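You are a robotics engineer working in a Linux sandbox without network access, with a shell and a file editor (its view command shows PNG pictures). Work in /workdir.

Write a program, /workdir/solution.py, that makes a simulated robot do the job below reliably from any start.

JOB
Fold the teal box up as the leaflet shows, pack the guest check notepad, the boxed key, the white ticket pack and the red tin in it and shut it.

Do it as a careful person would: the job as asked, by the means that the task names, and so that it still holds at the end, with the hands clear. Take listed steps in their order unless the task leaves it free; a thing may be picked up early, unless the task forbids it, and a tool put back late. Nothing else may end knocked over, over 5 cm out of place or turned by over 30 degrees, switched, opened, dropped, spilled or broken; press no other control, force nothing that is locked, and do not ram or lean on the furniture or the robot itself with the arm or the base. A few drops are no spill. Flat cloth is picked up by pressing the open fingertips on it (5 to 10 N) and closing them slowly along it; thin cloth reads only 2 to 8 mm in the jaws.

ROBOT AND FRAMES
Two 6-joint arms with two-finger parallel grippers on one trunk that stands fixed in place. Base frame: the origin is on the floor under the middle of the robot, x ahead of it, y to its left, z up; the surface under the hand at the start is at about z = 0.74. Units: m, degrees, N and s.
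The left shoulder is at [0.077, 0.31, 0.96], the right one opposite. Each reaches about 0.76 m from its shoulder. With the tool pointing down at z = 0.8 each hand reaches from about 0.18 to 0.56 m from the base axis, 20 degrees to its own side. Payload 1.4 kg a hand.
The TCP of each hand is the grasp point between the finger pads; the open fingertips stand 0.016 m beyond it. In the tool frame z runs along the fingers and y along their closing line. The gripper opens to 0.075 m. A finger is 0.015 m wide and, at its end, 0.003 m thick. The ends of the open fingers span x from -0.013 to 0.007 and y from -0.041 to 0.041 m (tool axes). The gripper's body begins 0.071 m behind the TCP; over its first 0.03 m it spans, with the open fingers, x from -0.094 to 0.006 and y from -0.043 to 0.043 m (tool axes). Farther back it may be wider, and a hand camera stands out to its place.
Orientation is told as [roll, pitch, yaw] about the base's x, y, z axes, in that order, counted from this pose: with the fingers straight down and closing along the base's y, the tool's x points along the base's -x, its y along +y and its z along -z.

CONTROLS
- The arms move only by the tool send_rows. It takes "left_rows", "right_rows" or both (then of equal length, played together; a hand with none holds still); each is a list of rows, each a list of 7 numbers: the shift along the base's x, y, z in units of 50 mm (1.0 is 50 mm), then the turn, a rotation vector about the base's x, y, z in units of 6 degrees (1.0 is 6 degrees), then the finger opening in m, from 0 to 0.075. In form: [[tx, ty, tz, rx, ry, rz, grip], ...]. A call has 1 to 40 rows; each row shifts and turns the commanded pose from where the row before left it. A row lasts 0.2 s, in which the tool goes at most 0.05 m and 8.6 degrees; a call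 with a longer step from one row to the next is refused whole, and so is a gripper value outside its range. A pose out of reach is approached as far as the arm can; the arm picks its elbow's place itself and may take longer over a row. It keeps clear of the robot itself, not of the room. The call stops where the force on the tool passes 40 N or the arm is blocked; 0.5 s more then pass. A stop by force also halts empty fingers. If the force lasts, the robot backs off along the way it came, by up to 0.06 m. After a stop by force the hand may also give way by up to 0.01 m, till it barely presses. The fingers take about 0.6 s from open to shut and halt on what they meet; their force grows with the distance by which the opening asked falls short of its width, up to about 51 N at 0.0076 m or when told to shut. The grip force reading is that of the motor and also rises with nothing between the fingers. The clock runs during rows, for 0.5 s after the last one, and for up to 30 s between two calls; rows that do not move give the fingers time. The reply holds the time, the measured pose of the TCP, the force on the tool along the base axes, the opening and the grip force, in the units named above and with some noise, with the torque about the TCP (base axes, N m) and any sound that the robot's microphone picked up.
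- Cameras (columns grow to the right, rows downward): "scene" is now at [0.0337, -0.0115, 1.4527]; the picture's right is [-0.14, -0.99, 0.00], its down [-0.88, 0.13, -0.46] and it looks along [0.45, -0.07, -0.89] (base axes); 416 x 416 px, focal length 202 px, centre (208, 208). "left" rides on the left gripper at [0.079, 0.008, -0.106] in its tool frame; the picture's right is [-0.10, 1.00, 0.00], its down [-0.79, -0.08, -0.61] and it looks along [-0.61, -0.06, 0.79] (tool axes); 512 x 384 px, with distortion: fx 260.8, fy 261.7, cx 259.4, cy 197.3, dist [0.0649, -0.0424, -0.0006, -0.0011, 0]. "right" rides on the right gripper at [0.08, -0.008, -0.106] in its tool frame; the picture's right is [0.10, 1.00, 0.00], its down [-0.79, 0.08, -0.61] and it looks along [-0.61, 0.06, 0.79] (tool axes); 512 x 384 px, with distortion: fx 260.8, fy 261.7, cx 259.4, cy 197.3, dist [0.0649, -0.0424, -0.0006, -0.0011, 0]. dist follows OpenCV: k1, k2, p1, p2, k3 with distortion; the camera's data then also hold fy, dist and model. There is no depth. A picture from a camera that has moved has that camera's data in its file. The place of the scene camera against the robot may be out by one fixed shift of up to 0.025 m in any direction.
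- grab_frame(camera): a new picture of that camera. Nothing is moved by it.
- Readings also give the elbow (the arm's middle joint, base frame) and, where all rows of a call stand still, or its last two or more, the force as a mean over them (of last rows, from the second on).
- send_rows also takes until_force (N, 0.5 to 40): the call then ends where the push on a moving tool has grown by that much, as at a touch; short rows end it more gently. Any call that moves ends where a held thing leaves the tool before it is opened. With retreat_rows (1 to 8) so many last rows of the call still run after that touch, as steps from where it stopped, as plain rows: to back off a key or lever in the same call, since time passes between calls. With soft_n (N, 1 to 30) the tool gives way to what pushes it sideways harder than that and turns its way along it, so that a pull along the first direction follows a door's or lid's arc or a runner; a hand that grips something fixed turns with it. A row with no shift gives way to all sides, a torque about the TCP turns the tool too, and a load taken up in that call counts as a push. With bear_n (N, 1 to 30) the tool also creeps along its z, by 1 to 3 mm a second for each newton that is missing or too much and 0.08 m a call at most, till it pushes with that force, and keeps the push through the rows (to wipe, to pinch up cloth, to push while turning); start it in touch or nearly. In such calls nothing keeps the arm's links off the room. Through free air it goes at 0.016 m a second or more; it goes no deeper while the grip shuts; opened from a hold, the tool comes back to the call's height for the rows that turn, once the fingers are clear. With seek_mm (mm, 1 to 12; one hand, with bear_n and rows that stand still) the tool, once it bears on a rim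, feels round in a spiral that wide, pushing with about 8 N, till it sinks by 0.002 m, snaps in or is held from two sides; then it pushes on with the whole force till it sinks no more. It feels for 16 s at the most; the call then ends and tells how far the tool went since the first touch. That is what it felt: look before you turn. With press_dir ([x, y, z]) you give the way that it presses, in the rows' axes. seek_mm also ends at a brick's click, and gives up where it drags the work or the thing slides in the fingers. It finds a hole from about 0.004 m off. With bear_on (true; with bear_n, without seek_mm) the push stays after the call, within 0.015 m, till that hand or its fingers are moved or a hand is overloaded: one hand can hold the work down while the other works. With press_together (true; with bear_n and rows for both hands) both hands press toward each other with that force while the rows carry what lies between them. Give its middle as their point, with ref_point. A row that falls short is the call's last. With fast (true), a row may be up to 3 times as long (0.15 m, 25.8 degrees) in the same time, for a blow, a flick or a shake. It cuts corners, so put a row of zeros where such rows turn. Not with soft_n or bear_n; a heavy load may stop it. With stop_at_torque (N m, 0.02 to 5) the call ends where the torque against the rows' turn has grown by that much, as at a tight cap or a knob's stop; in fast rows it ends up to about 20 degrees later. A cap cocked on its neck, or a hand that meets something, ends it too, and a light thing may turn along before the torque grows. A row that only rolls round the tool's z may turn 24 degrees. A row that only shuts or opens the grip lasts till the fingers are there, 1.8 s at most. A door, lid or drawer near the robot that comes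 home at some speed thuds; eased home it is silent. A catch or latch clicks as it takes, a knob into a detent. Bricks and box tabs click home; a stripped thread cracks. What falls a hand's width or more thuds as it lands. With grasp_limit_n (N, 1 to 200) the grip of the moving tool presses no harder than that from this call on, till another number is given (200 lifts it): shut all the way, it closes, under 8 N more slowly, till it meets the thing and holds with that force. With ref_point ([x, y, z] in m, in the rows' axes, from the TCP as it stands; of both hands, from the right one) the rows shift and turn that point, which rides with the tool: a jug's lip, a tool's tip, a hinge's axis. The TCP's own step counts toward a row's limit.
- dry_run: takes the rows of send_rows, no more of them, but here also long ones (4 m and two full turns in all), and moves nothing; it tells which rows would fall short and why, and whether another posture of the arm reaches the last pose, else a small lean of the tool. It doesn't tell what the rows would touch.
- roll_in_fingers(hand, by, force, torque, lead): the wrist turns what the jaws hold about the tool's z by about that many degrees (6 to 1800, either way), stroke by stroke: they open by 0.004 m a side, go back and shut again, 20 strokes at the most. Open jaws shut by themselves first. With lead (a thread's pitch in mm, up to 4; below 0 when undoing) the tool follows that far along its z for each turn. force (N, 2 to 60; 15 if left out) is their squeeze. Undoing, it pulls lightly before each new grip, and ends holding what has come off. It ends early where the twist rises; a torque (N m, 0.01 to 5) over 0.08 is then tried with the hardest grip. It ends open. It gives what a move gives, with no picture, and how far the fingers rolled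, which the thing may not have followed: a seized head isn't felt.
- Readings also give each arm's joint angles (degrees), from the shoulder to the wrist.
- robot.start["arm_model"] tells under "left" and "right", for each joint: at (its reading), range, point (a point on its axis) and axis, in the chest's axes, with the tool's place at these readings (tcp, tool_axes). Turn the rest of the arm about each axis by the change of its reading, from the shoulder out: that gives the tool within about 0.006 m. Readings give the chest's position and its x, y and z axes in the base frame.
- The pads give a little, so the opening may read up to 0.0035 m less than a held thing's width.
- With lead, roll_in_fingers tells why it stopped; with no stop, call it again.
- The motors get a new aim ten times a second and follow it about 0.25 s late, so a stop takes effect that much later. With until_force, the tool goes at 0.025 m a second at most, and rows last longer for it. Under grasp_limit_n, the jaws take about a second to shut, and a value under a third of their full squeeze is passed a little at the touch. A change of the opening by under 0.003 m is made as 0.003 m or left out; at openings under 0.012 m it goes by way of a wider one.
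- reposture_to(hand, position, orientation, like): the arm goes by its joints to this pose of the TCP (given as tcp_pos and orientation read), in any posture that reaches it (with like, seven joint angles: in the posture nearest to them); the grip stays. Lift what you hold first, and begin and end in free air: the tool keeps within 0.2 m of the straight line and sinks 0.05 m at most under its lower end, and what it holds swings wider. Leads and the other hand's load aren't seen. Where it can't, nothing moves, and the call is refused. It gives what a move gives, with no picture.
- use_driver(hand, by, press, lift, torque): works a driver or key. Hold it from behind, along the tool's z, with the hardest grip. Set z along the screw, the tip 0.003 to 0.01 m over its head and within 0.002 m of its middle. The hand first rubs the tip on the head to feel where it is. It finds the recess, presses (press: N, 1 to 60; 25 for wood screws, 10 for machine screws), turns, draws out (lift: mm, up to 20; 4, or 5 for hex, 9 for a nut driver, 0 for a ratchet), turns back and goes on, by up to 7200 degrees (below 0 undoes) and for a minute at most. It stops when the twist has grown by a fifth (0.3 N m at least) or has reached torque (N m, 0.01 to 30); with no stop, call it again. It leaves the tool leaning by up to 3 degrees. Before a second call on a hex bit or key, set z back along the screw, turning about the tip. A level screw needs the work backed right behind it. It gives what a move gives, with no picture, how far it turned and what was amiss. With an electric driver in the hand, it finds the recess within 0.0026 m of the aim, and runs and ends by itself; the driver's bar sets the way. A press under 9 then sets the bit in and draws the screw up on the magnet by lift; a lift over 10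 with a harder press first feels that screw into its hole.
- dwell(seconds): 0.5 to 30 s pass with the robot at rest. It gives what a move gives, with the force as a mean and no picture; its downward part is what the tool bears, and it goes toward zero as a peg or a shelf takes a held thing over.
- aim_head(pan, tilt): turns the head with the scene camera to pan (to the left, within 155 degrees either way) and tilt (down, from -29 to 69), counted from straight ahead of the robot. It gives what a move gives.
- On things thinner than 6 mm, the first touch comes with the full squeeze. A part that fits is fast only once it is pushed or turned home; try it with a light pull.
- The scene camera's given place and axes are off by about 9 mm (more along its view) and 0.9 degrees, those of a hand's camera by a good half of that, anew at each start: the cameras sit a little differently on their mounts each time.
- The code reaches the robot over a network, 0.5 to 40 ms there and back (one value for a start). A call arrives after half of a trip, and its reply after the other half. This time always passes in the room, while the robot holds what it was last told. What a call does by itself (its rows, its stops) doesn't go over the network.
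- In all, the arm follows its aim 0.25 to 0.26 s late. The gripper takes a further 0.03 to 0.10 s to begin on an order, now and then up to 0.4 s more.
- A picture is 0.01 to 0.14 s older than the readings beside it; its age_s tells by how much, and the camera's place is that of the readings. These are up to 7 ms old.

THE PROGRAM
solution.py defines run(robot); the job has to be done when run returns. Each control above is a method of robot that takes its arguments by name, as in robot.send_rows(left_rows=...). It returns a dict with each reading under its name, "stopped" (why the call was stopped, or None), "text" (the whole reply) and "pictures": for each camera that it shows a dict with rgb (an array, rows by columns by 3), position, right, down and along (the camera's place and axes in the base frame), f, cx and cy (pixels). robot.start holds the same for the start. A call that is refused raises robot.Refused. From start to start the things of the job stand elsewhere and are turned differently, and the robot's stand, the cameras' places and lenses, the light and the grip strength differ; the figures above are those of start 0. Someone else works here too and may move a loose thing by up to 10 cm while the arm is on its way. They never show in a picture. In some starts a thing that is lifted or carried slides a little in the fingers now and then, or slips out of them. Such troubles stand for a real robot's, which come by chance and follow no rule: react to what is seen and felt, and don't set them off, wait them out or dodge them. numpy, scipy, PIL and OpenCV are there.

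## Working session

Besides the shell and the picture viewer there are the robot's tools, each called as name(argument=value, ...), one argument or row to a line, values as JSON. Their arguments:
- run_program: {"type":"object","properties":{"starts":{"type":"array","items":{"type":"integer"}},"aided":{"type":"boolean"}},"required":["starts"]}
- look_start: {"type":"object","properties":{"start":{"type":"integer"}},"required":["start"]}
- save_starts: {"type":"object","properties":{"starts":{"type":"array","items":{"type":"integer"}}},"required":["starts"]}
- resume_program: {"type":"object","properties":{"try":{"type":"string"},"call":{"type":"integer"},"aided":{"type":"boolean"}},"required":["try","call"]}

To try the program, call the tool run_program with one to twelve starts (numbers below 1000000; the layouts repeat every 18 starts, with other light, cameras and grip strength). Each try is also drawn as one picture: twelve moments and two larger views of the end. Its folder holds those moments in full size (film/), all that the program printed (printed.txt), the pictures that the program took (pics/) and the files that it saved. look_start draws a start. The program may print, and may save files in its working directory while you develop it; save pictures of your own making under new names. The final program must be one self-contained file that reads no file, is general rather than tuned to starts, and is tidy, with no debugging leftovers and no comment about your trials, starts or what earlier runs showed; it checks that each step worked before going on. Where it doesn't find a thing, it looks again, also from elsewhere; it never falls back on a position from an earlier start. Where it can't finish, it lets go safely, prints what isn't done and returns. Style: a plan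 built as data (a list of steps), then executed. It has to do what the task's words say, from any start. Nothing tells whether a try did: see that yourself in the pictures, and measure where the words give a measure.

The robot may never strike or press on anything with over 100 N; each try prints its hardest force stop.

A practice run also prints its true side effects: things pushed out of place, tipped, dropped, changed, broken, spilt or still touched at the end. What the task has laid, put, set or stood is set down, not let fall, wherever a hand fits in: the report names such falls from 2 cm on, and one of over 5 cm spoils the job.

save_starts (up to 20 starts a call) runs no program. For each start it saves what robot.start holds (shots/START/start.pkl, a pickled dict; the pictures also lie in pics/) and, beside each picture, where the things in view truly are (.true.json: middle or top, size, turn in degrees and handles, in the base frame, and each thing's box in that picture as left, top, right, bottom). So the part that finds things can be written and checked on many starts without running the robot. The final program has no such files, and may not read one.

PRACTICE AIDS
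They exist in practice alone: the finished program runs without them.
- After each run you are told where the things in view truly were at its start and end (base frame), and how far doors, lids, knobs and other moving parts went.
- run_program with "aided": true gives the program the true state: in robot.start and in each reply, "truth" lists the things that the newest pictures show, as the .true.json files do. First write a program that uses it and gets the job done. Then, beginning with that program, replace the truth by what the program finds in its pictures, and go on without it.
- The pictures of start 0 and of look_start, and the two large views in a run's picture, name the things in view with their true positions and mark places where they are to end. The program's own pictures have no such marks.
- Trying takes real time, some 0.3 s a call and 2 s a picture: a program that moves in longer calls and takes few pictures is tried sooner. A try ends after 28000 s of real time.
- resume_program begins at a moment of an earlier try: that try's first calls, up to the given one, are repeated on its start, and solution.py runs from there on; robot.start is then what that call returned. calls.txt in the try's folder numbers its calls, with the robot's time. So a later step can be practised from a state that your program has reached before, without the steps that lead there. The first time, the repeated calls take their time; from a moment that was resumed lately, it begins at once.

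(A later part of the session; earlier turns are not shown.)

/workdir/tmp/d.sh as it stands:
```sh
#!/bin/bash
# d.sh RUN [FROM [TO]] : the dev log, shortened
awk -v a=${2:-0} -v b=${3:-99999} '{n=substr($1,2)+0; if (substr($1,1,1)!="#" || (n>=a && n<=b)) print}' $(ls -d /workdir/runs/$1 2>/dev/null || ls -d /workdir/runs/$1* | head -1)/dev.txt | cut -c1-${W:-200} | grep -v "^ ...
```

run_program(
  starts=[33,20,23,25,27,30],
  aided=true,
)

```text
start 33: the program ran to its end; ended at 651 s after 399 calls; force stops 0; side effects: order box inner is still touched; order box lid is still touched; picture: runs/067_start33/film.png
truly, at the start (base frame, m): teal box middle [0.387, -0.188, 0.741], turned -18.0 degrees; guest check notepad middle [0.439, 0.121, 0.75], turned -90.0 degrees; teal box inside top [0.387, -0.186, 0.742], turned -18.0 degrees; boxed key middle [0.315, 0.125, 0.748], turned 63.0 degrees; white ticket pack middle [0.612, 0.144, 0.748], turned 91.0 degrees; red tin middle [0.598, 0.233, 0.748], turned 119.0 degrees; teal box left lid wing middle [0.338, 0.044, 0.741], turned to 0.0 degrees (shut 90.0, open 0.0); teal box back wall middle [0.419, -0.09, 0.741], turned to -0.0 degrees (shut 90.0, open 0.0); teal box left side middle [0.265, -0.147, 0.741], turned to 0.0 degrees (shut 90.0, open 0.0); teal box front wall middle [0.355, -0.285, 0.741], turned to -0.0 degrees (shut 90.0, open 0.0); teal box left back ear middle [0.297, -0.051, 0.741], turned to 0.0 degrees (shut 90.0, open 0.0); teal box left front ear middle [0.233, -0.244, 0.741], turned to 0.0 degrees (shut 90.0, open 0.0); teal box wall top middle [0.346, -0.313, 0.741], turned to -0.0 degrees (shut 90.0, open 0.0); teal box right side middle [0.509, -0.228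, 0.741], turned to -0.0 degrees (shut 90.0, open 0.0); teal box lid flap middle [0.479, 0.093, 0.741], turned to -0.0 degrees (shut 90.0, open 0.0); teal box lid middle [0.449, 0.003, 0.741], turned to -0.0 degrees (shut 90.0, open 0.0)
truly, at the end (base frame, m): teal box middle [0.369, -0.181, 0.742], turned 10.0 degrees; guest check notepad middle [0.487, 0.238, 0.748], turned -91.0 degrees; teal box inside top [0.369, -0.179, 0.743], turned 10.0 degrees; boxed key middle [0.342, 0.241, 0.748], turned -1.0 degrees; white ticket pack middle [0.612, 0.144, 0.748], turned 91.0 degrees; red tin middle [0.598, 0.233, 0.748], turned 119.0 degrees; teal box inner wall middle [0.381, -0.247, 0.795], turned to 82.6 degrees (shut 90.0, open 0.0); teal box wall top middle [0.385, -0.275, 0.794], turned to 32.6 degrees (shut 90.0, open 0.0); teal box lid flap middle [0.32, 0.11, 0.741], turned to 1.4 degrees (shut 90.0, open 0.0); teal box lid middle [0.336, 0.017, 0.741], turned to 1.3 degrees (shut 90.0, open 0.0); teal box right lid wing middle [0.453, 0.041, 0.741], turned to 0.3 degrees (shut 90.0, open 0.0); teal box left side middle [0.27, -0.198, 0.769], turned to 90.0 degrees (shut 90.0, open 0.0); teal box right side middle [0.469, -0.164, 0.769], turned to 90.0 degrees (shut 90.0, open 0.0); teal box left lid wing middle [0.218, 0.001, 0.741], turned to 0.2 degrees (shut 90.0, open 0.0); teal box left back ear middle [0.286, -0.118, 0.77], turned to 82.1 degrees (shut 90.0, open 0.0); teal box back wall middle [0.352, -0.08, 0.742], turned to -2.0 degrees (shut 90.0, open 0.0)
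truly, parts that move: teal box left lid wing turns from 90 (shut) to 0 (open) degrees: 0 at the start, 0 to 0.2 on the way, 0.2 at the end; teal box back wall turns from 90 (shut) to 0 (open) degrees: -0 at the start, -2 to 0.6 on the way, -2 at the end; teal box left side turns from 90 (shut) to 0 (open) degrees: 0 at the start, 0 to 145.2 on the way, 90 at the end; teal box front wall turns from 90 (shut) to 0 (open) degrees: -0 at the start, -0.2 to 92.5 on the way, 68 at the end; teal box left back ear turns from 90 (shut) to 0 (open) degrees: 0 at the start, -14.9 to 139.9 on the way, 82.1 at the end; teal box left front ear turns from 90 (shut) to 0 (open) degrees: 0 at the start, -0.1 to 139.5 on the way, 88.7 at the end; teal box wall top turns from 90 (shut) to 0 (open) degrees: -0 at the start, -0.5 to 48.4 on the way, 32.6 at the end; teal box right side turns from 90 (shut) to 0 (open) degrees: -0 at the start, -0 to 144.2 on the way, 90 at the end
failed 330 the inner wall did not roll over the ears
failed 353 the inner wall did not roll over the ears
failed 376 the inner wall did not roll over the ears
failed 399 the inner wall did not roll over the ears
STOPPED in step 7 the inner wall did not roll over the ears

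start 20: the program ran to its end; ended at 600 s after 363 calls; force stops 0; side effects: none; picture: runs/067_start20/film.png
truly, at the start (base frame, m): teal box middle [0.429, -0.271, 0.741], turned 21.0 degrees; guest check notepad middle [0.491, 0.124, 0.748], turned 7.0 degrees; teal box inside top [0.428, -0.27, 0.742], turned 21.0 degrees; boxed key middle [0.373, 0.098, 0.749], turned 131.0 degrees; white ticket pack middle [0.574, 0.023, 0.748], turned 139.0 degrees; red tin middle [0.671, 0.031, 0.748], turned -118.0 degrees; teal box back wall middle [0.393, -0.175, 0.741], turned to -0.0 degrees (shut 90.0, open 0.0); teal box lid middle [0.358, -0.083, 0.741], turned to -0.0 degrees (shut 90.0, open 0.0); teal box left back ear middle [0.273, -0.221, 0.741], turned to 0.0 degrees (shut 90.0, open 0.0); teal box left lid wing middle [0.246, -0.121, 0.741], turned to -0.0 degrees (shut 90.0, open 0.0); teal box left side middle [0.308, -0.316, 0.741], turned to -0.0 degrees (shut 90.0, open 0.0); teal box right back ear middle [0.513, -0.131, 0.741], turned to 0.0 degrees (shut 90.0, open 0.0); teal box right lid wing middle [0.468, -0.038, 0.741], turned to 0.0 degrees (shut 90.0, open 0.0); teal box lid flap middle [0.325, 0.006, 0.741], turned to -0.0 degrees (shut 90.0, open 0.0); teal box right side middle [0.549, -0.226, 0.741], turned to 0.0 degrees (shut 90.0, open 0.0); teal box front wall middle [0.464, -0.366, 0.741], turned to -0.0 degrees (shut 90.0, open 0.0)
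truly, at the end (base frame, m): teal box middle [0.384, -0.277, 0.741], turned -7.0 degrees; guest check notepad middle [0.491, 0.124, 0.748], turned 7.0 degrees; teal box inside top [0.384, -0.275, 0.742], turned -7.0 degrees; boxed key middle [0.35, 0.148, 0.748], turned 87.0 degrees; white ticket pack middle [0.574, 0.023, 0.748], turned 139.0 degrees; red tin middle [0.671, 0.031, 0.748], turned -118.0 degrees; teal box inner wall middle [0.373, -0.366, 0.806], turned to 67.9 degrees (shut 90.0, open 0.0); teal box wall top middle [0.371, -0.386, 0.786], turned to 20.9 degrees (shut 90.0, open 0.0); teal box left front ear middle [0.302, -0.342, 0.77], turned to 84.9 degrees (shut 90.0, open 0.0); teal box front wall middle [0.373, -0.368, 0.763], turned to 51.1 degrees (shut 90.0, open 0.0); teal box left side middle [0.282, -0.264, 0.769], turned to 86.3 degrees (shut 90.0, open 0.0); teal box right front ear middle [0.449, -0.361, 0.771], turned to 83.1 degrees (shut 90.0, open 0.0); short divider middle [0.366, -0.675, 0.755], turned -90.0 degrees; teal box left back ear middle [0.32, -0.192, 0.77], turned to 82.1 degrees (shut 90.0, open 0.0); short divider middle [0.4, -0.675, 0.755], turned -90.0 degrees; divider rest middle [0.4, -0.675, 0.746], turned -90.0 degrees
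truly, parts that move: teal box back wall turns from 90 (shut) to 0 (open) degrees: -0 at the start, -0.6 to 1.9 on the way, -0.2 at the end; teal box lid turns from 90 (shut) to 0 (open) degrees: -0 at the start, -0.3 to 0.5 on the way, 0.1 at the end; teal box left back ear turns from 90 (shut) to 0 (open) degrees: 0 at the start, -13.6 to 139.6 on the way, 82.1 at the end; teal box left lid wing turns from 90 (shut) to 0 (open) degrees: -0 at the start, -0 to 0.2 on the way, 0.2 at the end; teal box left side turns from 90 (shut) to 0 (open) degrees: -0 at the start, -0 to 144.5 on the way, 86.3 at the end; teal box right back ear turns from 90 (shut) to 0 (open) degrees: 0 at the start, -9.3 to 139.2 on the way, 81.8 at the end; teal box right lid wing turns from 90 (shut) to 0 (open) degrees: 0 at the start, 0 to 0.3 on the way, 0.3 at the end; teal box lid flap turns from 90 (shut) to 0 (open) degrees: -0 at the start, -0 to 1.1 on the way, 1.1 at the end
failed 354 the inner wall did not roll over the ears
failed 361 the card leaves the hand no room
failed 362 the card leaves the hand no room
failed 363 the card leaves the hand no room
STOPPED in step 7 the card leaves the hand no room

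start 23: the program ran to its end; ended at 720 s after 445 calls; force stops 0; side effects: none; picture: runs/067_start23/film.png
truly, at the start (base frame, m): teal box middle [0.424, -0.185, 0.741], turned -167.0 degrees; guest check notepad middle [0.521, 0.139, 0.748], turned -79.0 degrees; teal box inside top [0.424, -0.186, 0.742], turned -167.0 degrees; boxed key middle [0.365, 0.148, 0.748], turned 172.0 degrees; white ticket pack middle [0.651, 0.155, 0.748], turned 156.0 degrees; red tin middle [0.628, 0.068, 0.748], turned -110.0 degrees; teal box right front ear middle [0.276, -0.116, 0.741], turned to -0.0 degrees (shut 90.0, open 0.0); teal box right side middle [0.299, -0.214, 0.741], turned to 0.0 degrees (shut 90.0, open 0.0); teal box front wall middle [0.4, -0.085, 0.741], turned to -0.0 degrees (shut 90.0, open 0.0); teal box wall top middle [0.393, -0.056, 0.741], turned to -0.0 degrees (shut 90.0, open 0.0); teal box inner wall middle [0.387, -0.028, 0.741], turned to -0.0 degrees (shut 90.0, open 0.0); teal box right back ear middle [0.322, -0.313, 0.741], turned to 0.0 degrees (shut 90.0, open 0.0); teal box back wall middle [0.447, -0.284, 0.741], turned to -0.0 degrees (shut 90.0, open 0.0); teal box left front ear middle [0.525, -0.057, 0.741], turned to -0.0 degrees (shut 90.0, open 0.0); teal box left side middle [0.549, -0.155, 0.741], turned to 0.0 degrees (shut 90.0, open 0.0); teal box right lid wing middle [0.355, -0.411, 0.741], turned to 0.0 degrees (shut 90.0, open 0.0)
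truly, at the end (base frame, m): teal box middle [0.428, -0.23, 0.741], turned 12.0 degrees; guest check notepad middle [0.521, 0.139, 0.748], turned -79.0 degrees; teal box inside top [0.427, -0.229, 0.742], turned 12.0 degrees; boxed key middle [0.365, 0.148, 0.748], turned 172.0 degrees; white ticket pack middle [0.651, 0.155, 0.748], turned 156.0 degrees; red tin middle [0.628, 0.068, 0.748], turned -110.0 degrees; teal box left front ear middle [0.37, -0.32, 0.771], turned to 82.9 degrees (shut 90.0, open 0.0); teal box inner wall middle [0.449, -0.33, 0.801], turned to 67.3 degrees (shut 90.0, open 0.0); teal box wall top middle [0.452, -0.346, 0.778], turned to 22.9 degrees (shut 90.0, open 0.0); teal box left side middle [0.326, -0.252, 0.769], turned to 84.3 degrees (shut 90.0, open 0.0); short divider middle [0.366, -0.625, 0.755], turned -90.0 degrees; teal box front wall middle [0.447, -0.324, 0.759], turned to 40.1 degrees (shut 90.0, open 0.0); short divider middle [0.4, -0.625, 0.755], turned -90.0 degrees; divider rest middle [0.4, -0.625, 0.746], turned -90.0 degrees; long divider middle [0.434, -0.625, 0.755], turned -90.0 degrees; teal box left back ear middle [0.339, -0.171, 0.772], turned to 81.8 degrees (shut 90.0, open 0.0)
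truly, parts that move: teal box right front ear turns from 90 (shut) to 0 (open) degrees: -0 at the start, -8.1 to 138.9 on the way, 82.1 at the end; teal box right side turns from 90 (shut) to 0 (open) degrees: 0 at the start, 0 to 141.8 on the way, 84.9 at the end; teal box front wall turns from 90 (shut) to 0 (open) degrees: -0 at the start, -0.2 to 91.7 on the way, 40.1 at the end; teal box wall top turns from 90 (shut) to 0 (open) degrees: -0 at the start, -0.3 to 49.8 on the way, 22.9 at the end; teal box inner wall turns from 90 (shut) to 0 (open) degrees: -0 at the start, -0.9 to 123.2 on the way, 67.3 at the end; teal box right back ear turns from 90 (shut) to 0 (open) degrees: 0 at the start, -8 to 139.1 on the way, 81.8 at the end; teal box back wall turns from 90 (shut) to 0 (open) degrees: -0 at the start, -1.3 to 1.6 on the way, -0.9 at the end; teal box left front ear turns from 90 (shut) to 0 (open) degrees: -0 at the start, -6.4 to 140.3 on the way, 82.9 at the end
failed 414 the inner wall did not roll over the ears
failed 437 the inner wall did not roll over the ears
failed 444 the card leaves the hand no room
failed 445 the card leaves the hand no room
STOPPED in step 7 the card leaves the hand no room

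start 25: the program ran to its end; ended at 1092 s after 681 calls; force stops 1, the hardest at 40 N; side effects: none; picture: runs/067_start25/film.png
truly, at the start (base frame, m): teal box middle [0.447, -0.277, 0.741], turned -9.0 degrees; guest check notepad middle [0.469, 0.109, 0.748], turned 116.0 degrees; teal box inside top [0.448, -0.275, 0.742], turned -9.0 degrees; boxed key middle [0.339, 0.009, 0.75], turned 90.0 degrees; white ticket pack middle [0.712, 0.138, 0.748], turned 96.0 degrees; red tin middle [0.598, 0.155, 0.748], turned -18.0 degrees; teal box left back ear middle [0.337, -0.156, 0.741], turned to 0.0 degrees (shut 90.0, open 0.0); teal box left side middle [0.32, -0.256, 0.741], turned to -0.0 degrees (shut 90.0, open 0.0); teal box left lid wing middle [0.362, -0.056, 0.741], turned to -0.0 degrees (shut 90.0, open 0.0); teal box back wall middle [0.463, -0.176, 0.741], turned to 0.0 degrees (shut 90.0, open 0.0); teal box lid middle [0.479, -0.078, 0.741], turned to -0.0 degrees (shut 90.0, open 0.0); teal box left front ear middle [0.305, -0.357, 0.741], turned to 0.0 degrees (shut 90.0, open 0.0); teal box lid flap middle [0.494, 0.015, 0.741], turned to 0.0 degrees (shut 90.0, open 0.0); teal box front wall middle [0.431, -0.378, 0.741], turned to -0.0 degrees (shut 90.0, open 0.0); teal box right back ear middle [0.59, -0.196, 0.741], turned to 0.0 degrees (shut 90.0, open 0.0); teal box right lid wing middle [0.597, -0.093, 0.741], turned to 0.0 degrees (shut 90.0, open 0.0)
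truly, at the end (base frame, m): teal box middle [0.427, -0.363, 0.775], turned 40.0 degrees; guest check notepad middle [0.479, 0.14, 0.748], turned 115.0 degrees; teal box inside top [0.426, -0.361, 0.775], turned 40.0 degrees; boxed key middle [0.595, 0.078, 0.748], turned -1.0 degrees; white ticket pack middle [0.712, 0.138, 0.748], turned 96.0 degrees; red tin middle [0.598, 0.155, 0.748], turned -18.0 degrees; teal box left side middle [0.34, -0.419, 0.799], turned to 87.4 degrees (shut 90.0, open 0.0); teal box left front ear middle [0.405, -0.451, 0.833], turned to 86.0 degrees (shut 90.0, open 0.0); teal box left back ear middle [0.319, -0.348, 0.766], turned to 81.9 degrees (shut 90.0, open 0.0); teal box inner wall middle [0.457, -0.399, 0.862], turned to 63.2 degrees (shut 90.0, open 0.0); teal box front wall middle [0.473, -0.418, 0.835], turned to 52.7 degrees (shut 90.0, open 0.0); teal box back wall middle [0.366, -0.29, 0.741], turned to 26.7 degrees (shut 90.0, open 0.0); teal box right front ear middle [0.518, -0.356, 0.835], turned to 84.4 degrees (shut 90.0, open 0.0); teal box left lid wing middle [0.225, -0.276, 0.762], turned to 85.4 degrees (shut 90.0, open 0.0); teal box right back ear middle [0.431, -0.252, 0.767], turned to 81.8 degrees (shut 90.0, open 0.0); teal box right side middle [0.498, -0.287, 0.799], turned to 85.2 degrees (shut 90.0, open 0.0)
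truly, parts that move: teal box left back ear turns from 90 (shut) to 0 (open) degrees: 0 at the start, -19.9 to 139.6 on the way, 81.9 at the end; teal box left side turns from 90 (shut) to 0 (open) degrees: -0 at the start, -0 to 146.4 on the way, 87.4 at the end; teal box left lid wing turns from 90 (shut) to 0 (open) degrees: -0 at the start, -0.1 to 145 on the way, 85.4 at the end; teal box back wall turns from 90 (shut) to 0 (open) degrees: 0 at the start, -0.6 to 73.7 on the way, 26.7 at the end; teal box lid turns from 90 (shut) to 0 (open) degrees: -0 at the start, -0.3 to 4.2 on the way, 0.1 at the end; teal box left front ear turns from 90 (shut) to 0 (open) degrees: 0 at the start, -19.9 to 140.1 on the way, 86 at the end; teal box lid flap turns from 90 (shut) to 0 (open) degrees: 0 at the start, 0 to 105.3 on the way, 60.1 at the end; teal box front wall turns from 90 (shut) to 0 (open) degrees: -0 at the start, -0.4 to 90.7 on the way, 52.7 at the end
failed 660 the box does not look as it should
failed 667 the box does not look as it should
failed 674 the box does not look as it should
failed 681 the box does not look as it should
STOPPED in step 12 the box does not look as it should

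start 27: the program ran to its end; ended at 412 s after 265 calls; force stops 0; side effects: none; picture: runs/067_start27/film.png
truly, at the start (base frame, m): teal box middle [0.486, -0.332, 0.741], turned 38.0 degrees; guest check notepad middle [0.552, 0.13, 0.748], turned -171.0 degrees; teal box inside top [0.485, -0.331, 0.742], turned 38.0 degrees; boxed key middle [0.4, 0.094, 0.748], turned 91.0 degrees; white ticket pack middle [0.681, 0.037, 0.748], turned -118.0 degrees; red tin middle [0.519, 0.012, 0.748], turned -148.0 degrees; teal box left lid wing middle [0.267, -0.244, 0.741], turned to 0.0 degrees (shut 90.0, open 0.0); teal box left back ear middle [0.322, -0.331, 0.741], turned to 0.0 degrees (shut 90.0, open 0.0); teal box lid flap middle [0.305, -0.099, 0.741], turned to 0.0 degrees (shut 90.0, open 0.0); teal box lid middle [0.363, -0.174, 0.741], turned to 0.0 degrees (shut 90.0, open 0.0); teal box back wall middle [0.423, -0.252, 0.741], turned to -0.0 degrees (shut 90.0, open 0.0); teal box right lid wing middle [0.454, -0.098, 0.741], turned to 0.0 degrees (shut 90.0, open 0.0); teal box left side middle [0.384, -0.411, 0.741], turned to 0.0 degrees (shut 90.0, open 0.0); teal box right back ear middle [0.525, -0.173, 0.741], turned to 0.0 degrees (shut 90.0, open 0.0); teal box left front ear middle [0.447, -0.491, 0.741], turned to -0.0 degrees (shut 90.0, open 0.0); teal box right side middle [0.587, -0.253, 0.741], turned to -0.0 degrees (shut 90.0, open 0.0)
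truly, at the end (base frame, m): teal box middle [0.455, -0.344, 0.741], turned -5.0 degrees; guest check notepad middle [0.552, 0.13, 0.748], turned -171.0 degrees; teal box inside top [0.455, -0.343, 0.742], turned -5.0 degrees; boxed key middle [0.4, 0.097, 0.748], turned 92.0 degrees; white ticket pack middle [0.681, 0.037, 0.748], turned -118.0 degrees; red tin middle [0.519, 0.012, 0.748], turned -148.0 degrees; teal box left side middle [0.339, -0.333, 0.764], turned to 55.9 degrees (shut 90.0, open 0.0); teal box left front ear middle [0.329, -0.435, 0.763], turned to -0.2 degrees (shut 90.0, open 0.0); teal box back wall middle [0.464, -0.242, 0.741], turned to -0.0 degrees (shut 90.0, open 0.0); teal box front wall middle [0.445, -0.446, 0.741], turned to 0.2 degrees (shut 90.0, open 0.0); teal box wall top middle [0.442, -0.476, 0.741], turned to 1.2 degrees (shut 90.0, open 0.0); teal box inner wall middle [0.44, -0.496, 0.761], turned to 46.0 degrees (shut 90.0, open 0.0); teal box right side middle [0.557, -0.354, 0.769], turned to 85.3 degrees (shut 90.0, open 0.0); teal box left lid wing middle [0.355, -0.13, 0.741], turned to 0.0 degrees (shut 90.0, open 0.0); teal box lid middle [0.473, -0.144, 0.741], turned to 0.0 degrees (shut 90.0, open 0.0); teal box right back ear middle [0.567, -0.253, 0.768], turned to 0.0 degrees (shut 90.0, open 0.0)
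truly, parts that move: teal box left lid wing turns from 90 (shut) to 0 (open) degrees: 0 at the start, 0 to 0 on the way, 0 at the end; teal box left back ear turns from 90 (shut) to 0 (open) degrees: 0 at the start, -0.2 to 0.1 on the way, -0.2 at the end; teal box lid flap turns from 90 (shut) to 0 (open) degrees: 0 at the start, 0 to 0 on the way, 0 at the end; teal box lid turns from 90 (shut) to 0 (open) degrees: 0 at the start, -0.3 to 0.1 on the way, 0 at the end; teal box back wall turns from 90 (shut) to 0 (open) degrees: -0 at the start, -0.8 to 1 on the way, -0 at the end; teal box right lid wing turns from 90 (shut) to 0 (open) degrees: 0 at the start, 0 to 0.1 on the way, 0.1 at the end; teal box left side turns from 90 (shut) to 0 (open) degrees: 0 at the start, 0 to 123 on the way, 55.9 at the end; teal box right back ear turns from 90 (shut) to 0 (open) degrees: 0 at the start, -10.3 to 0.2 on the way, 0 at the end
failed 238 the side wall is not between the fingers
failed 247 the side wall is not between the fingers
failed 256 the side wall is not between the fingers
failed 265 the side wall is not between the fingers
STOPPED in step 6 the side wall is not between the fingers

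start 30: the program ran to its end; ended at 709 s after 432 calls; force stops 0; side effects: order box inner is still touched; order box lid is still touched; picture: runs/067_start30/film.png
truly, at the start (base frame, m): teal box middle [0.342, -0.277, 0.741], turned -9.0 degrees; guest check notepad middle [0.563, 0.017, 0.748], turned -119.0 degrees; teal box inside top [0.342, -0.276, 0.742], turned -9.0 degrees; boxed key middle [0.247, 0.076, 0.748], turned -99.0 degrees; white ticket pack middle [0.398, 0.131, 0.748], turned 80.0 degrees; red tin middle [0.239, -0.055, 0.75], turned -145.0 degrees; teal box left lid wing middle [0.259, -0.056, 0.741], turned to -0.0 degrees (shut 90.0, open 0.0); teal box back wall middle [0.359, -0.177, 0.741], turned to -0.0 degrees (shut 90.0, open 0.0); teal box right side middle [0.469, -0.299, 0.741], turned to -0.0 degrees (shut 90.0, open 0.0); teal box lid flap middle [0.391, 0.014, 0.741], turned to 0.0 degrees (shut 90.0, open 0.0); teal box right back ear middle [0.485, -0.198, 0.741], turned to 0.0 degrees (shut 90.0, open 0.0); teal box front wall middle [0.325, -0.378, 0.741], turned to -0.0 degrees (shut 90.0, open 0.0); teal box lid middle [0.375, -0.079, 0.741], turned to 0.0 degrees (shut 90.0, open 0.0); teal box left side middle [0.215, -0.256, 0.741], turned to 0.0 degrees (shut 90.0, open 0.0); teal box wall top middle [0.32, -0.408, 0.741], turned to -0.0 degrees (shut 90.0, open 0.0); teal box left back ear middle [0.232, -0.156, 0.741], turned to 0.0 degrees (shut 90.0, open 0.0)
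truly, at the end (base frame, m): teal box middle [0.39, -0.278, 0.741], turned 0.0 degrees; guest check notepad middle [0.563, 0.017, 0.748], turned -119.0 degrees; teal box inside top [0.39, -0.276, 0.742], turned 0.0 degrees; boxed key middle [0.612, 0.067, 0.748], turned -31.0 degrees; red tin middle [0.489, 0.143, 0.748], turned -107.0 degrees; teal box wall top middle [0.39, -0.347, 0.798], turned to 12.2 degrees (shut 90.0, open 0.0); teal box inner wall middle [0.39, -0.319, 0.801], turned to 71.8 degrees (shut 90.0, open 0.0); teal box lid flap middle [0.391, 0.018, 0.741], turned to 0.4 degrees (shut 90.0, open 0.0); teal box front wall middle [0.39, -0.35, 0.769], turned to 94.5 degrees (shut 90.0, open 0.0); teal box lid middle [0.391, -0.077, 0.741], turned to -0.0 degrees (shut 90.0, open 0.0); teal box left front ear middle [0.311, -0.337, 0.772], turned to 115.8 degrees (shut 90.0, open 0.0); teal box left lid wing middle [0.272, -0.073, 0.741], turned to 0.2 degrees (shut 90.0, open 0.0); teal box left side middle [0.285, -0.277, 0.768], turned to 80.4 degrees (shut 90.0, open 0.0); teal box right side middle [0.496, -0.278, 0.768], turned to 80.4 degrees (shut 90.0, open 0.0); teal box left back ear middle [0.314, -0.201, 0.773], turned to 82.4 degrees (shut 90.0, open 0.0); teal box right lid wing middle [0.51, -0.073, 0.741], turned to 0.3 degrees (shut 90.0, open 0.0)
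truly, parts that move: teal box left lid wing turns from 90 (shut) to 0 (open) degrees: -0 at the start, -0 to 0.2 on the way, 0.2 at the end; teal box back wall turns from 90 (shut) to 0 (open) degrees: -0 at the start, -0.8 to 1 on the way, -0 at the end; teal box right side turns from 90 (shut) to 0 (open) degrees: -0 at the start, -0 to 125.3 on the way, 80.4 at the end; teal box lid flap turns from 90 (shut) to 0 (open) degrees: 0 at the start, 0 to 0.4 on the way, 0.4 at the end; teal box right back ear turns from 90 (shut) to 0 (open) degrees: 0 at the start, -0.9 to 138.7 on the way, 81.6 at the end; teal box front wall turns from 90 (shut) to 0 (open) degrees: -0 at the start, -0.2 to 96.1 on the way, 94.5 at the end; teal box lid turns from 90 (shut) to 0 (open) degrees: 0 at the start, -0.1 to 1.2 on the way, -0 at the end; teal box left side turns from 90 (shut) to 0 (open) degrees: 0 at the start, 0 to 140.2 on the way, 80.4 at the end
failed 363 the inner wall did not roll over the ears
failed 386 the inner wall did not roll over the ears
failed 409 the inner wall did not roll over the ears
failed 432 the inner wall did not roll over the ears
STOPPED in step 7 the inner wall did not roll over the ears
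```

```bash
cd /workdir; for r in 33 20 23 25 27 30; do echo == $r; W=190 tmp/d.sh 067_start$r | grep ' pry \|swept\|climbed\|pinned' | sed 's/ F \[.*\] [-0-9.]* / /; s/(0\.[0-9]*,-0\.[0-9]*,[-0-9]*)//' | head -14; done
```

```text
== 33
#69    side+ pry | 2 -11 68 8 22 | 4 -12 68 8 21 | 11 -12 67 14 21 | 23 -11 50 0 20 | 28 -9 32 0 14 [-9  1 20 17] lean 28.4 gap 32.2 0.0 side+:7 
#83    side+ pry | 2 -12 68 10 20 | 4 -12 67 9 21 | 12 -12 66 10 21 | 24 -6 54 1 15 | 30 -3 50 9 14 [-3  2 41 27] lean 29.9 gap 50.2 8.6 side+:35 
#95    side+ climbed [-7 41 -6 41] lean -1.6 gap 1.0 48.1 side+:88 
#108    side+ pinned [-41   1  33   1] lean 0.1 gap 74.4 0.1 
#111    side+ swept [-36   1 -24  11] lean 38.4 gap 15.9 2.9 side+:144 front ear+:-13 back ear+:-13 
#142    side- pry | 2 -9 67 9 18 | 4 -9 67 8 19 | 11 -9 66 11 21 | 24 -8 63 7 21 | 29 -3 45 0 16 [-3  1 36 23] lean 29.5 gap 44.7 0.1 side-:12 side+:86 
#154    side- climbed [-8 42 -7 42] lean -2.2 gap 1.0 51.5 side-:87 side+:84 
#167    side- pinned [-37   0  37   1] lean 1.1 gap 74.6 0.0 
#170    side- swept [-30   2 -18  12] lean 40.4 gap 15.6 3.2 side-:145 back ear-:-15 side+:84 
#188    inner pry | 2 -5 63 9 20 | 4 -5 63 9 18 | 12 -5 62 9 19 | 24 -2 56 6 17 | 39 -1 53 9 15 [-1  1 40 35] lean 39.0 gap 53.0 9.2 top:10 inner:33 side+:84 (0.404,-0.203,
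#200    inner climbed [-8 42 -7 42] lean -1.8 gap 1.0 51.1 top:4 inner:83 side+:84 
#309    inner climbed [ 2 34  3 34] lean 0.1 gap 1.3 43.5 front:6 top:8 inner:74 
== 20
#68    side+ pry | 2 -9 65 10 20 | 4 -10 65 10 20 | 11 -11 65 8 17 | 23 -5 36 0 13 [-5  2 28 15] lean 22.5 gap 36.0 0.0 side+:5 
#82    side+ pry | 2 -8 63 8 21 | 4 -8 63 6 22 | 12 -6 59 8 15 | 24 -3 43 0 10 | 28 1 20 0 8 [ 1  2 18 11] lean 28.2 gap 19.7 0.1 side+:7 
#96    side+ pry | 2 -8 63 9 21 | 4 -9 63 8 20 | 12 -4 54 3 15 | 24 -3 51 13 12 | 30 -3 51 12 9 [-3  2 41 28] lean 30.0 gap 51.1 11.8 side+:38 
#108    side+ climbed [-8 44 -7 44] lean -1.3 gap 1.0 55.8 side+:88 
#121    side+ pinned [-42   1  33   1] lean -0.2 gap 74.9 0.1 
#124    side+ swept [-37   2 -24  12] lean 38.8 gap 17.3 2.4 side+:142 front ear+:-9 back ear+:-9 
#153    side- pry | 2 -10 69 8 18 | 4 -10 69 8 19 | 12 -10 67 11 18 | 23 -9 65 9 21 | 29 -5 42 0 14 [-5  2 32 22] lean 29.2 gap 42.0 0.0 side-:13 side+:83 
#165    side- climbed [-6 40 -5 40] lean -1.6 gap 1.0 56.4 side-:87 side+:82 
#178    side- pinned [-38  -1  37   1] lean 1.1 gap 74.4 0.1 
#181    side- swept [-31   3 -17  14] lean 40.3 gap 17.3 2.3 side-:144 front ear-:-14 back ear-:-14 side+:82 
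#199    inner pry | 2 -10 66 11 22 | 4 -10 66 9 22 | 11 -11 66 7 22 | 24 -11 63 6 18 | 37 -4 22 0 12 [-4  1 14 15] lean 36.8 gap 22.3 0.1 side-:86 side+:82 (0.430,-0.259,44
#213    inner pry | 2 -12 68 10 21 | 4 -13 68 9 22 | 11 -13 67 11 21 | 24 -8 59 7 18 | 38 -5 32 0 10 [-5  1 20 21] lean 37.8 gap 31.7 0.1 inner:5 side-:86 side+:82 (0.431,
#227    inner pry | 1 -10 66 6 21 | 4 -9 64 12 20 | 12 -9 63 9 21 | 24 -9 60 7 19 | 39 -5 50 8 12 [-5  2 33 33] lean 39.0 gap 49.7 8.4 top:7 inner:36 side-:86 side+:82 (0.4
#239    inner climbed [-6 42 -5 42] lean -1.2 gap 1.0 55.8 top:6 inner:82 side-:85 side+:82 
== 23
#53    side- pry | 2 -11 66 8 18 | 4 -12 66 8 19 | 11 -8 52 0 16 | 21 -7 26 0 13 [-7  1 17 10] lean 21.4 gap 25.5 0.1  
#65    side- pry | 1 -10 65 6 20 | 3 -11 65 6 20 | 10 -6 38 0 16 [-6 -2 31  5] lean 10.2 gap 37.6 0.0  
#78    side- pry | 2 -12 65 6 19 | 4 -13 65 6 18 | 11 -11 60 7 17 | 22 -8 41 0 12 [-8  1 30 16] lean 22.3 gap 40.9 0.1  
#91    side- pry | 2 -10 63 10 20 | 4 -12 62 9 18 | 11 -14 62 8 16 | 22 -12 42 0 11 [-12   0  27  16] lean 22.2 gap 42.2 0.2  
#104    side- pry | 0 -15 63 8 20 | 4 -13 63 8 18 | 12 -9 54 4 17 | 23 -4 33 0 12 [-4  1 27 14] lean 23.1 gap 33.1 0.0  
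#118    side- pry | 1 -9 58 6 19 | 3 -8 56 6 18 | 11 -8 52 10 17 | 23 -10 52 10 14 | 29 -11 52 10 14 [-11   1  34  26] lean 29.1 gap 51.7 9.6 side-:36 
#130    side- climbed [-8 43 -7 43] lean -1.7 gap 0.9 55.8 side-:88 
#143    side- pinned [-43   0  32   0] lean -0.2 gap 75.0 0.0 
#146    side- swept [-39   3 -26  13] lean 38.5 gap 16.9 2.1 side-:141 front ear-:-6 back ear-:-6 
#173    side+ pry | 1 -6 63 8 20 | 3 -7 63 7 20 | 11 -8 61 8 20 | 23 -5 42 0 20 [-5  0 33 16] lean 22.8 gap 41.6 0.0 side-:83 side+:6 
#187    side+ pry | 1 -6 63 10 20 | 3 -6 62 9 20 | 12 -4 58 8 20 | 24 -2 52 15 20 | 29 -3 52 11 19 [-3  1 42 26] lean 29.5 gap 51.7 11.1 side-:83 side+:37 
#199    side+ climbed [-5 44 -4 44] lean -1.3 gap 0.9 56.0 side-:82 side+:87 
#212    side+ pinned [-40   1  35   2] lean 0.2 gap 75.0 0.0 
#215    side+ swept [-35   3 -21  13] lean 38.8 gap 16.9 1.5 side-:82 side+:142 front ear+:-8 back ear+:-8 
== 25
#91    side+ pry | 2 -9 63 5 16 | 4 -6 60 7 17 | 12 -1 49 0 17 | 23 2 30 0 10 [ 2  3 30 15] lean 23.1 gap 29.9 0.0  
#104    side+ pry | 2 -9 63 7 16 | 4 -9 62 7 17 | 11 -4 48 0 14 | 23 -3 32 0 12 [-3  3 26 16] lean 22.5 gap 31.7 0.1  
#118    side+ pry | 2 -4 56 10 16 | 4 -4 56 9 16 | 12 -2 53 8 12 | 24 -1 51 10 12 | 30 -2 50 10 12 [-2  4 42 29] lean 29.8 gap 50.4 9.9 side+:31 
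#130    side+ climbed [-4 49 -3 49] lean -1.6 gap 1.0 58.0 side+:86 
#143    side+ pinned [-40   2  35   2] lean 0.1 gap 74.9 0.1 
#146    side+ swept [-35   3 -22  13] lean 39.3 gap 15.6 3.7 side+:143 front ear+:-10 back ear+:-10 
#205    side- pry | 1 -9 68 7 18 | 4 -9 68 6 20 | 12 -5 63 8 19 | 23 -2 43 0 18 | 28 2 18 0 13 [ 2  1 18 10] lean 28.0 gap 18.2 0.1 side-:7 side+:84 
#219    side- pry | 1 -10 68 7 19 | 4 -8 66 9 20 | 12 -7 64 9 20 | 24 -2 55 3 19 | 30 -0 52 8 15 [ 0  1 44 27] lean 30.3 gap 51.5 8.1 side-:38 side+:84 
#231    side- climbed [-6 41 -5 41] lean -1.3 gap 1.0 57.9 side-:88 side+:83 
#246    side- pinned [-39   0  35   1] lean 0.9 gap 74.6 0.0 
#249    side- swept [-31   2 -19  12] lean 40.0 gap 15.6 3.3 side-:146 front ear-:-20 back ear-:-20 side+:83 
#266    inner pry | 1 -8 66 8 22 | 4 -9 66 7 22 | 12 -8 63 9 21 | 22 -3 35 0 16 [-3  1 29 14] lean 22.4 gap 34.8 0.0 front ear-:-6 back ear-:-6 side+:83 
#280    inner pry | 1 -8 62 8 20 | 4 -8 62 8 20 | 12 -4 55 6 17 | 24 -2 52 7 11 | 39 -1 50 6 8 [-1  4 38 36] lean 38.9 gap 49.7 6.4 top:9 inner:32 front ear-:-6 back ear-:-6 s
#292    inner climbed [-4 47 -3 47] lean -1.0 gap 1.0 58.4 top:5 inner:82 front ear-:-6 back ear-:-6 side+:83 
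== 27
#54    side- pry | 2 -6 66 7 21 | 4 -6 66 6 20 | 12 -7 65 10 20 | 22 -6 46 0 18 | 27 -3 21 0 18 [-3  2 15 11] lean 27.3 gap 20.9 0.0 side-:6 
#68    side- pry | 2 -9 68 7 20 | 4 -9 68 7 20 | 12 -10 66 8 21 | 23 -8 61 7 20 | 30 -7 58 7 20 [-7  1 44 30] lean 29.6 gap 58.1 6.6 side-:41 
#80    side- climbed [-6 42 -5 42] lean -1.3 gap 1.0 48.5 side-:88 
#93    side- pinned [-39   1  36   1] lean 0.5 gap 74.9 0.2 
#98    side- swept [-29   2 -16  14] lean 40.9 gap 17.3 0.1 side-:123 
#127    side+ pry | 2 -12 68 8 20 | 4 -12 68 7 18 | 12 -12 67 9 14 | 23 -7 46 0 11 | 28 -5 25 0 8 [-5  1 18 13] lean 28.5 gap 25.4 0.0 side-:73 side+:6 
#141    side+ pry | 2 -10 66 11 19 | 4 -11 66 10 19 | 13 -3 52 7 15 | 24 -3 52 7 10 | 30 -4 52 6 7 [-4  1 41 27] lean 30.3 gap 51.6 6.4 side-:72 side+:37 
#153    side+ climbed [-6 42 -5 42] lean -1.5 gap 1.0 50.1 side-:71 side+:88 
#166    side+ pinned [-43   0  32   0] lean 0.1 gap 74.5 0.0 
#169    side+ swept [-39   1 -26  12] lean 38.5 gap 17.0 3.3 side-:71 side+:146 front ear+:-10 back ear+:-10 
#187    inner pry | 2 -11 66 12 20 | 3 -11 66 12 21 | 11 -12 66 9 19 | 24 -12 64 8 19 | 36 -2 10 0 10 [-2  1  6  7] lean 35.7 gap 10.1 0.0 inner:7 side-:71 (0.449,-0.325,2
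#201    inner pry | 2 -8 64 12 21 | 4 -8 63 10 21 | 11 -9 63 8 21 | 24 -5 56 5 19 | 39 -2 50 12 15 [-2  1 36 32] lean 39.1 gap 49.5 11.8 top:6 inner:44 side-:71 (0.448,-0.3
#213    inner climbed [ 2 36  3 36] lean 0.3 gap 1.1 54.2 top:8 inner:82 side-:71 side+:86 
== 30
#72    side+ pry | 2 -10 68 7 18 | 4 -10 67 6 19 | 12 -11 67 12 21 | 22 -10 46 0 16 | 28 -7 25 0 11 [-7  1 15 12] lean 27.7 gap 25.0 0.1  
#86    side+ pry | 2 -8 65 7 21 | 3 -8 65 6 20 | 12 -9 64 12 20 | 23 -5 48 0 15 | 29 -4 34 0 12 [-4  1 26 17] lean 28.8 gap 33.8 0.1 side+:11 
#100    side+ pry | 2 -11 68 6 20 | 4 -10 66 9 18 | 13 -5 59 6 19 | 24 -1 51 10 14 | 30 -1 50 8 10 [-1  1 43 26] lean 30.3 gap 50.5 8.0 side+:43 
#112    side+ climbed [-3 39 -2 39] lean -0.5 gap 1.1 54.0 side+:89 
#125    side+ pinned [-41  -1  34  -1] lean 0.0 gap 74.7 0.1 
#130    side+ swept [-38   1 -25  11] lean 38.1 gap 16.9 0.1 side+:125 
#174    side- pry | 2 -7 66 9 17 | 4 -8 65 8 19 | 12 -8 64 10 19 | 23 -6 45 0 19 | 28 -4 28 0 12 [-4  0 20 13] lean 27.8 gap 27.9 0.1 side-:8 side+:73 
#188    side- pry | 2 -7 65 6 17 | 4 -8 65 6 20 | 12 -4 60 6 17 | 25 2 51 7 18 | 30 2 51 7 14 [ 2  1 46 26] lean 30.2 gap 51.3 6.9 side-:40 side+:72 
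#200    side- climbed [-5 40 -4 40] lean -1.3 gap 1.1 53.7 side-:88 side+:72 
#213    side- pinned [-37  -1  37   1] lean 1.0 gap 74.8 0.0 
#216    side- swept [-29   1 -16  12] lean 40.4 gap 17.3 1.0 side-:140 front ear-:-5 back ear-:-5 side+:72 
#234    inner pry | 2 -8 66 7 20 | 3 -8 66 6 22 | 12 -9 66 12 21 | 24 -8 62 5 22 | 37 -4 27 0 16 [-4  0 18 16] lean 36.9 gap 26.6 0.0 side-:83 side+:72 
#248    inner pry | 1 -8 66 10 20 | 4 -8 66 9 20 | 12 -7 63 7 21 | 24 0 54 14 19 | 39 1 50 14 16 [ 1  1 40 32] lean 39.0 gap 49.8 13.9 top:6 inner:37 side-:82 side+:72 (0.4
#260    inner climbed [-2 40 -1 40] lean -0.8 gap 1.1 54.0 top:7 inner:81 side-:82 side+:72 
```

```bash
cd /workdir && W=210 tmp/d.sh 067_start27 92 103;  W=210 tmp/d.sh 067_start20 116 130; for r in 33 20 23 25 30; do echo == $r; W=200 tmp/d.sh 067_start$r | grep -A9 ' raised ' | grep -v 'choose\|arrange' | head -8; done
```

```text
#93    side- pinned [-39   1  36   1] lean 0.5 gap 74.9 0.2 F [ 2 -2 12] 0.55 
#94   ! stop ['overbend', 'fold_panel', 'fold_side'] stopped in row 10 (right hand): the held thing left the tool; the commanded pose is now the measured one []
#98    side- swept [-29   2 -16  14] lean 40.9 gap 17.3 0.1 F [ 0  0 11] -0.07 side-:123 (0.486,-0.324,39)
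#100  choose the side- right side- along -0.020 slant 15 flip -1 cost 5.6 room 30 merit 6.1
#103   see right (0.487,-0.323,39) shares [0.75, 0.75] err [-2  1  0] side-:90>92/73
#103 STEP 3 turn the box so that its lid is on the left t=162
#103 STEP 4 fold up the other side t=162
#103  arrange fold_panel (0.487,-0.323,39) worth 4.3 best 12.0 (0.455,-0.320,20) gain 7.1
#103  slide right side- along 0.000 slant 0 flip -1 cost 0.0 room 99 (0.487,-0.323,39) -> (0.455,-0.320,20)
#117   see right (0.448,-0.252,24) shares [0.78, 0.67, 0.67] err [3 1 1] side+:71>65/65
#121    side+ pinned [-42   1  33   1] lean -0.2 gap 74.9 0.1 F [-1  0 13] 0.37 
#124    side+ swept [-37   2 -24  12] lean 38.8 gap 17.3 2.4 F [1 1 8] -0.16 side+:142 front ear+:-9 back ear+:-9 (0.445,-0.253,23)
#126  choose the side+ right side+ along 0.000 slant 0 flip -1 cost 0.0 room 30 merit 9.1
#129   see right (0.446,-0.253,24) shares [0.83, 0.74] err [3 0 1] side+:90>83/83
#129 STEP 3 turn the box so that its lid is on the left t=207
#129 STEP 4 fold up the other side t=207
#129  arrange fold_panel (0.446,-0.253,24) worth 6.2 best 12.0 (0.420,-0.260,45) gain 5.2
#129  slide right side+ along 0.000 slant -15 flip 1 cost 3.0 room 99 (0.446,-0.253,24) -> (0.420,-0.260,45)
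== 33
#312    front raised [-23  79 -22  80] lean 55.7 gap 1.3 43.3 F [ 4 -2  2] -0.13 front:92 top:4 inner:47 side-:83 front ear-:110 front ear+:108 (0.379,-0.183,9)
#317   see right (0.380,-0.183,9) shares [0.61, 0.59, 0.56] err [2 0 0] front:42>48/51 top:8>11/0
#321    front up [-19  78  18  53] lean -34.5 gap 45.0 0.0 F [0 1 0] -0.04 front:88 top:2 inner:51 side-:82 front ear-:89 side+:81 front ear+:89 (0.378,-0.183,9)
#330    front rolled [-5 38  1 38] lean -0.2 gap 6.5 30.4 F [ 0 -1 18] -0.09 front:90 top:48 inner:125 front ear-:90 front ear+:90 (0.378,-0.183,9)
#330 FAILED the inner wall did not roll over the ears
#337   see (0.378,-0.183,9) shares [0.71, 0.7] err [0 0 0] front:42>54/51 top:8>15/22 inner:40>46/69
== 20
#336    front raised [-19  73 -18  74] lean 55.4 gap 1.2 45.5 F [4 0 2] -0.06 front:93 top:4 inner:50 side-:83 front ear-:109 side+:84 front ear+:106 (0.391,-0.264,-6)
#341   see right (0.391,-0.266,-6) shares [0.62, 0.56, 0.55] err [ 0 -1  0] front:42>44/51 top:8>13/1 side-:90>89/83
#345    front up [-17  76  20  50] lean -34.5 gap 45.1 0.0 F [2 0 0] 0.02 front:87 top:2 inner:52 side-:81 front ear-:89 side+:80 front ear+:89 (0.391,-0.264,-6)
#354    front rolled [-6 39  2 39] lean -0.2 gap 7.7 52.7 F [ 1 -1 20] 0.18 front:90 top:45 inner:125 front ear-:90 front ear+:90 (0.391,-0.264,-6)
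#354 FAILED the inner wall did not roll over the ears
#361   see (0.393,-0.264,-5) shares [0.72, 0.76] err [2 1 0] front:42>69/51 top:8>49/21 inner:40>68/68
#361 FAILED the card leaves the hand no room
#362   see (0.393,-0.264,-5) shares [0.77, 0.74, 0.74] err [2 1 1] front:69>70/51 top:49>49/21 inner:68>68/68
== 23
#396    front raised [-20  73 -19  74] lean 54.3 gap 1.1 55.8 F [3 0 2] -0.09 front:92 top:4 inner:50 side-:82 front ear-:100 side+:82 front ear+:100 (0.397,-0.240,11)
#401   see right (0.403,-0.239,10) shares [0.51, 0.49, 0.48] err [ 7 -1  0] front:42>46/50 top:8>10/1 side-:90>89/82 side+:90>90/82
#405    front up [-19  77  18  52] lean -34.7 gap 45.0 0.0 F [ 2  4 -1] 0.01 front:90 top:2 inner:52 side-:81 front ear-:90 side+:80 front ear+:91 (0.396,-0.240,11)
#414    front rolled [-5 36  2 36] lean -0.4 gap 7.0 31.5 F [ 0 -1 14] 0.21 front:90 top:50 inner:123 front ear-:90 front ear+:90 (0.396,-0.240,11)
#414 FAILED the inner wall did not roll over the ears
#421   see (0.397,-0.239,11) shares [0.72, 0.73] err [1 0 0] front:42>55/51 top:8>15/23 inner:40>47/67 front ear+:83>82/90
== 25
#416    front raised [-24  76 -23  77] lean 54.9 gap 1.0 58.1 F [ 3 -2  2] -0.13 front:91 top:3 inner:51 side-:84 front ear-:93 side+:82 front ear+:92 (0.400,-0.240,0)
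#421   see right (0.401,-0.240,-0) shares [0.66, 0.61, 0.56] err [2 0 0] front:42>47/50 top:8>10/1 side+:90>88/82
#425    front up [-20  76  17  51] lean -34.8 gap 45.0 0.0 F [2 1 1] -0.01 front:88 top:3 inner:53 side-:83 front ear-:89 side+:80 front ear+:89 (0.399,-0.240,0)
#434    front rolled [-4 30  1 30] lean -0.4 gap 5.2 35.3 F [-1 -2 13] -0.18 front:90 top:53 inner:127 front ear-:90 front ear+:90 (0.399,-0.240,0)
#437    front heel 0 [-17  32   4  30] lean -4.0 gap 20.3 1.3 F [-2  3  0] 0.04 front:89 top:37 inner:117 front ear-:90 front ear+:90 (0.395,-0.241,-1)
#439    front heel 12 [-16  25   4  24] lean -4.0 gap 20.3 1.3 F [-1 -3 14] -0.14 front:89 top:44 inner:115 front ear-:90 front ear+:90 (0.395,-0.241,-1)
#441    front heel 25 [-19  20   1  19] lean -4.4 gap 20.3 0.1 F [ 2 -3 27] -0.24 front:90 top:86 inner:76 front ear-:90 front ear+:90 (0.395,-0.241,-1)
#443    front heel 0 [-15  23   5  23] lean -1.2 gap 20.3 0.9 F [ 0 -1  1] 0.03 front:89 top:73 inner:89 front ear-:90 front ear+:90 (0.395,-0.241,-1)
== 30
#345    front raised [-21  73 -20  73] lean 54.6 gap 1.1 54.1 F [2 0 2] -0.09 front:92 top:3 inner:49 side-:81 front ear-:103 side+:73 front ear+:100 (0.389,-0.283,-1)
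#350   see right (0.391,-0.282,-1) shares [0.64, 0.57, 0.58] err [2 1 0] front:42>45/50 top:8>14/1 side-:90>90/81 side+:90>87/73
#354    front up [-17  75  20  50] lean -34.4 gap 45.0 0.0 F [1 0 0] 0.01 front:90 top:2 inner:50 side-:79 front ear-:90 side+:72 front ear+:96 (0.388,-0.283,-1)
#363    front rolled [-14  55 -14  55] lean -2.9 gap 0.0 41.0 F [-3 -2 30] 0.02 front:96 inner:71 side-:80 front ear-:119 side+:80 front ear+:119 (0.388,-0.283,-1)
#363 FAILED the inner wall did not roll over the ears
#370   see (0.389,-0.281,-0) shares [0.78, 0.75] err [0 1 0] front:42>52/54 top:8>11/2 inner:40>42/47 side-:90>90/80 side+:90>89/80
```

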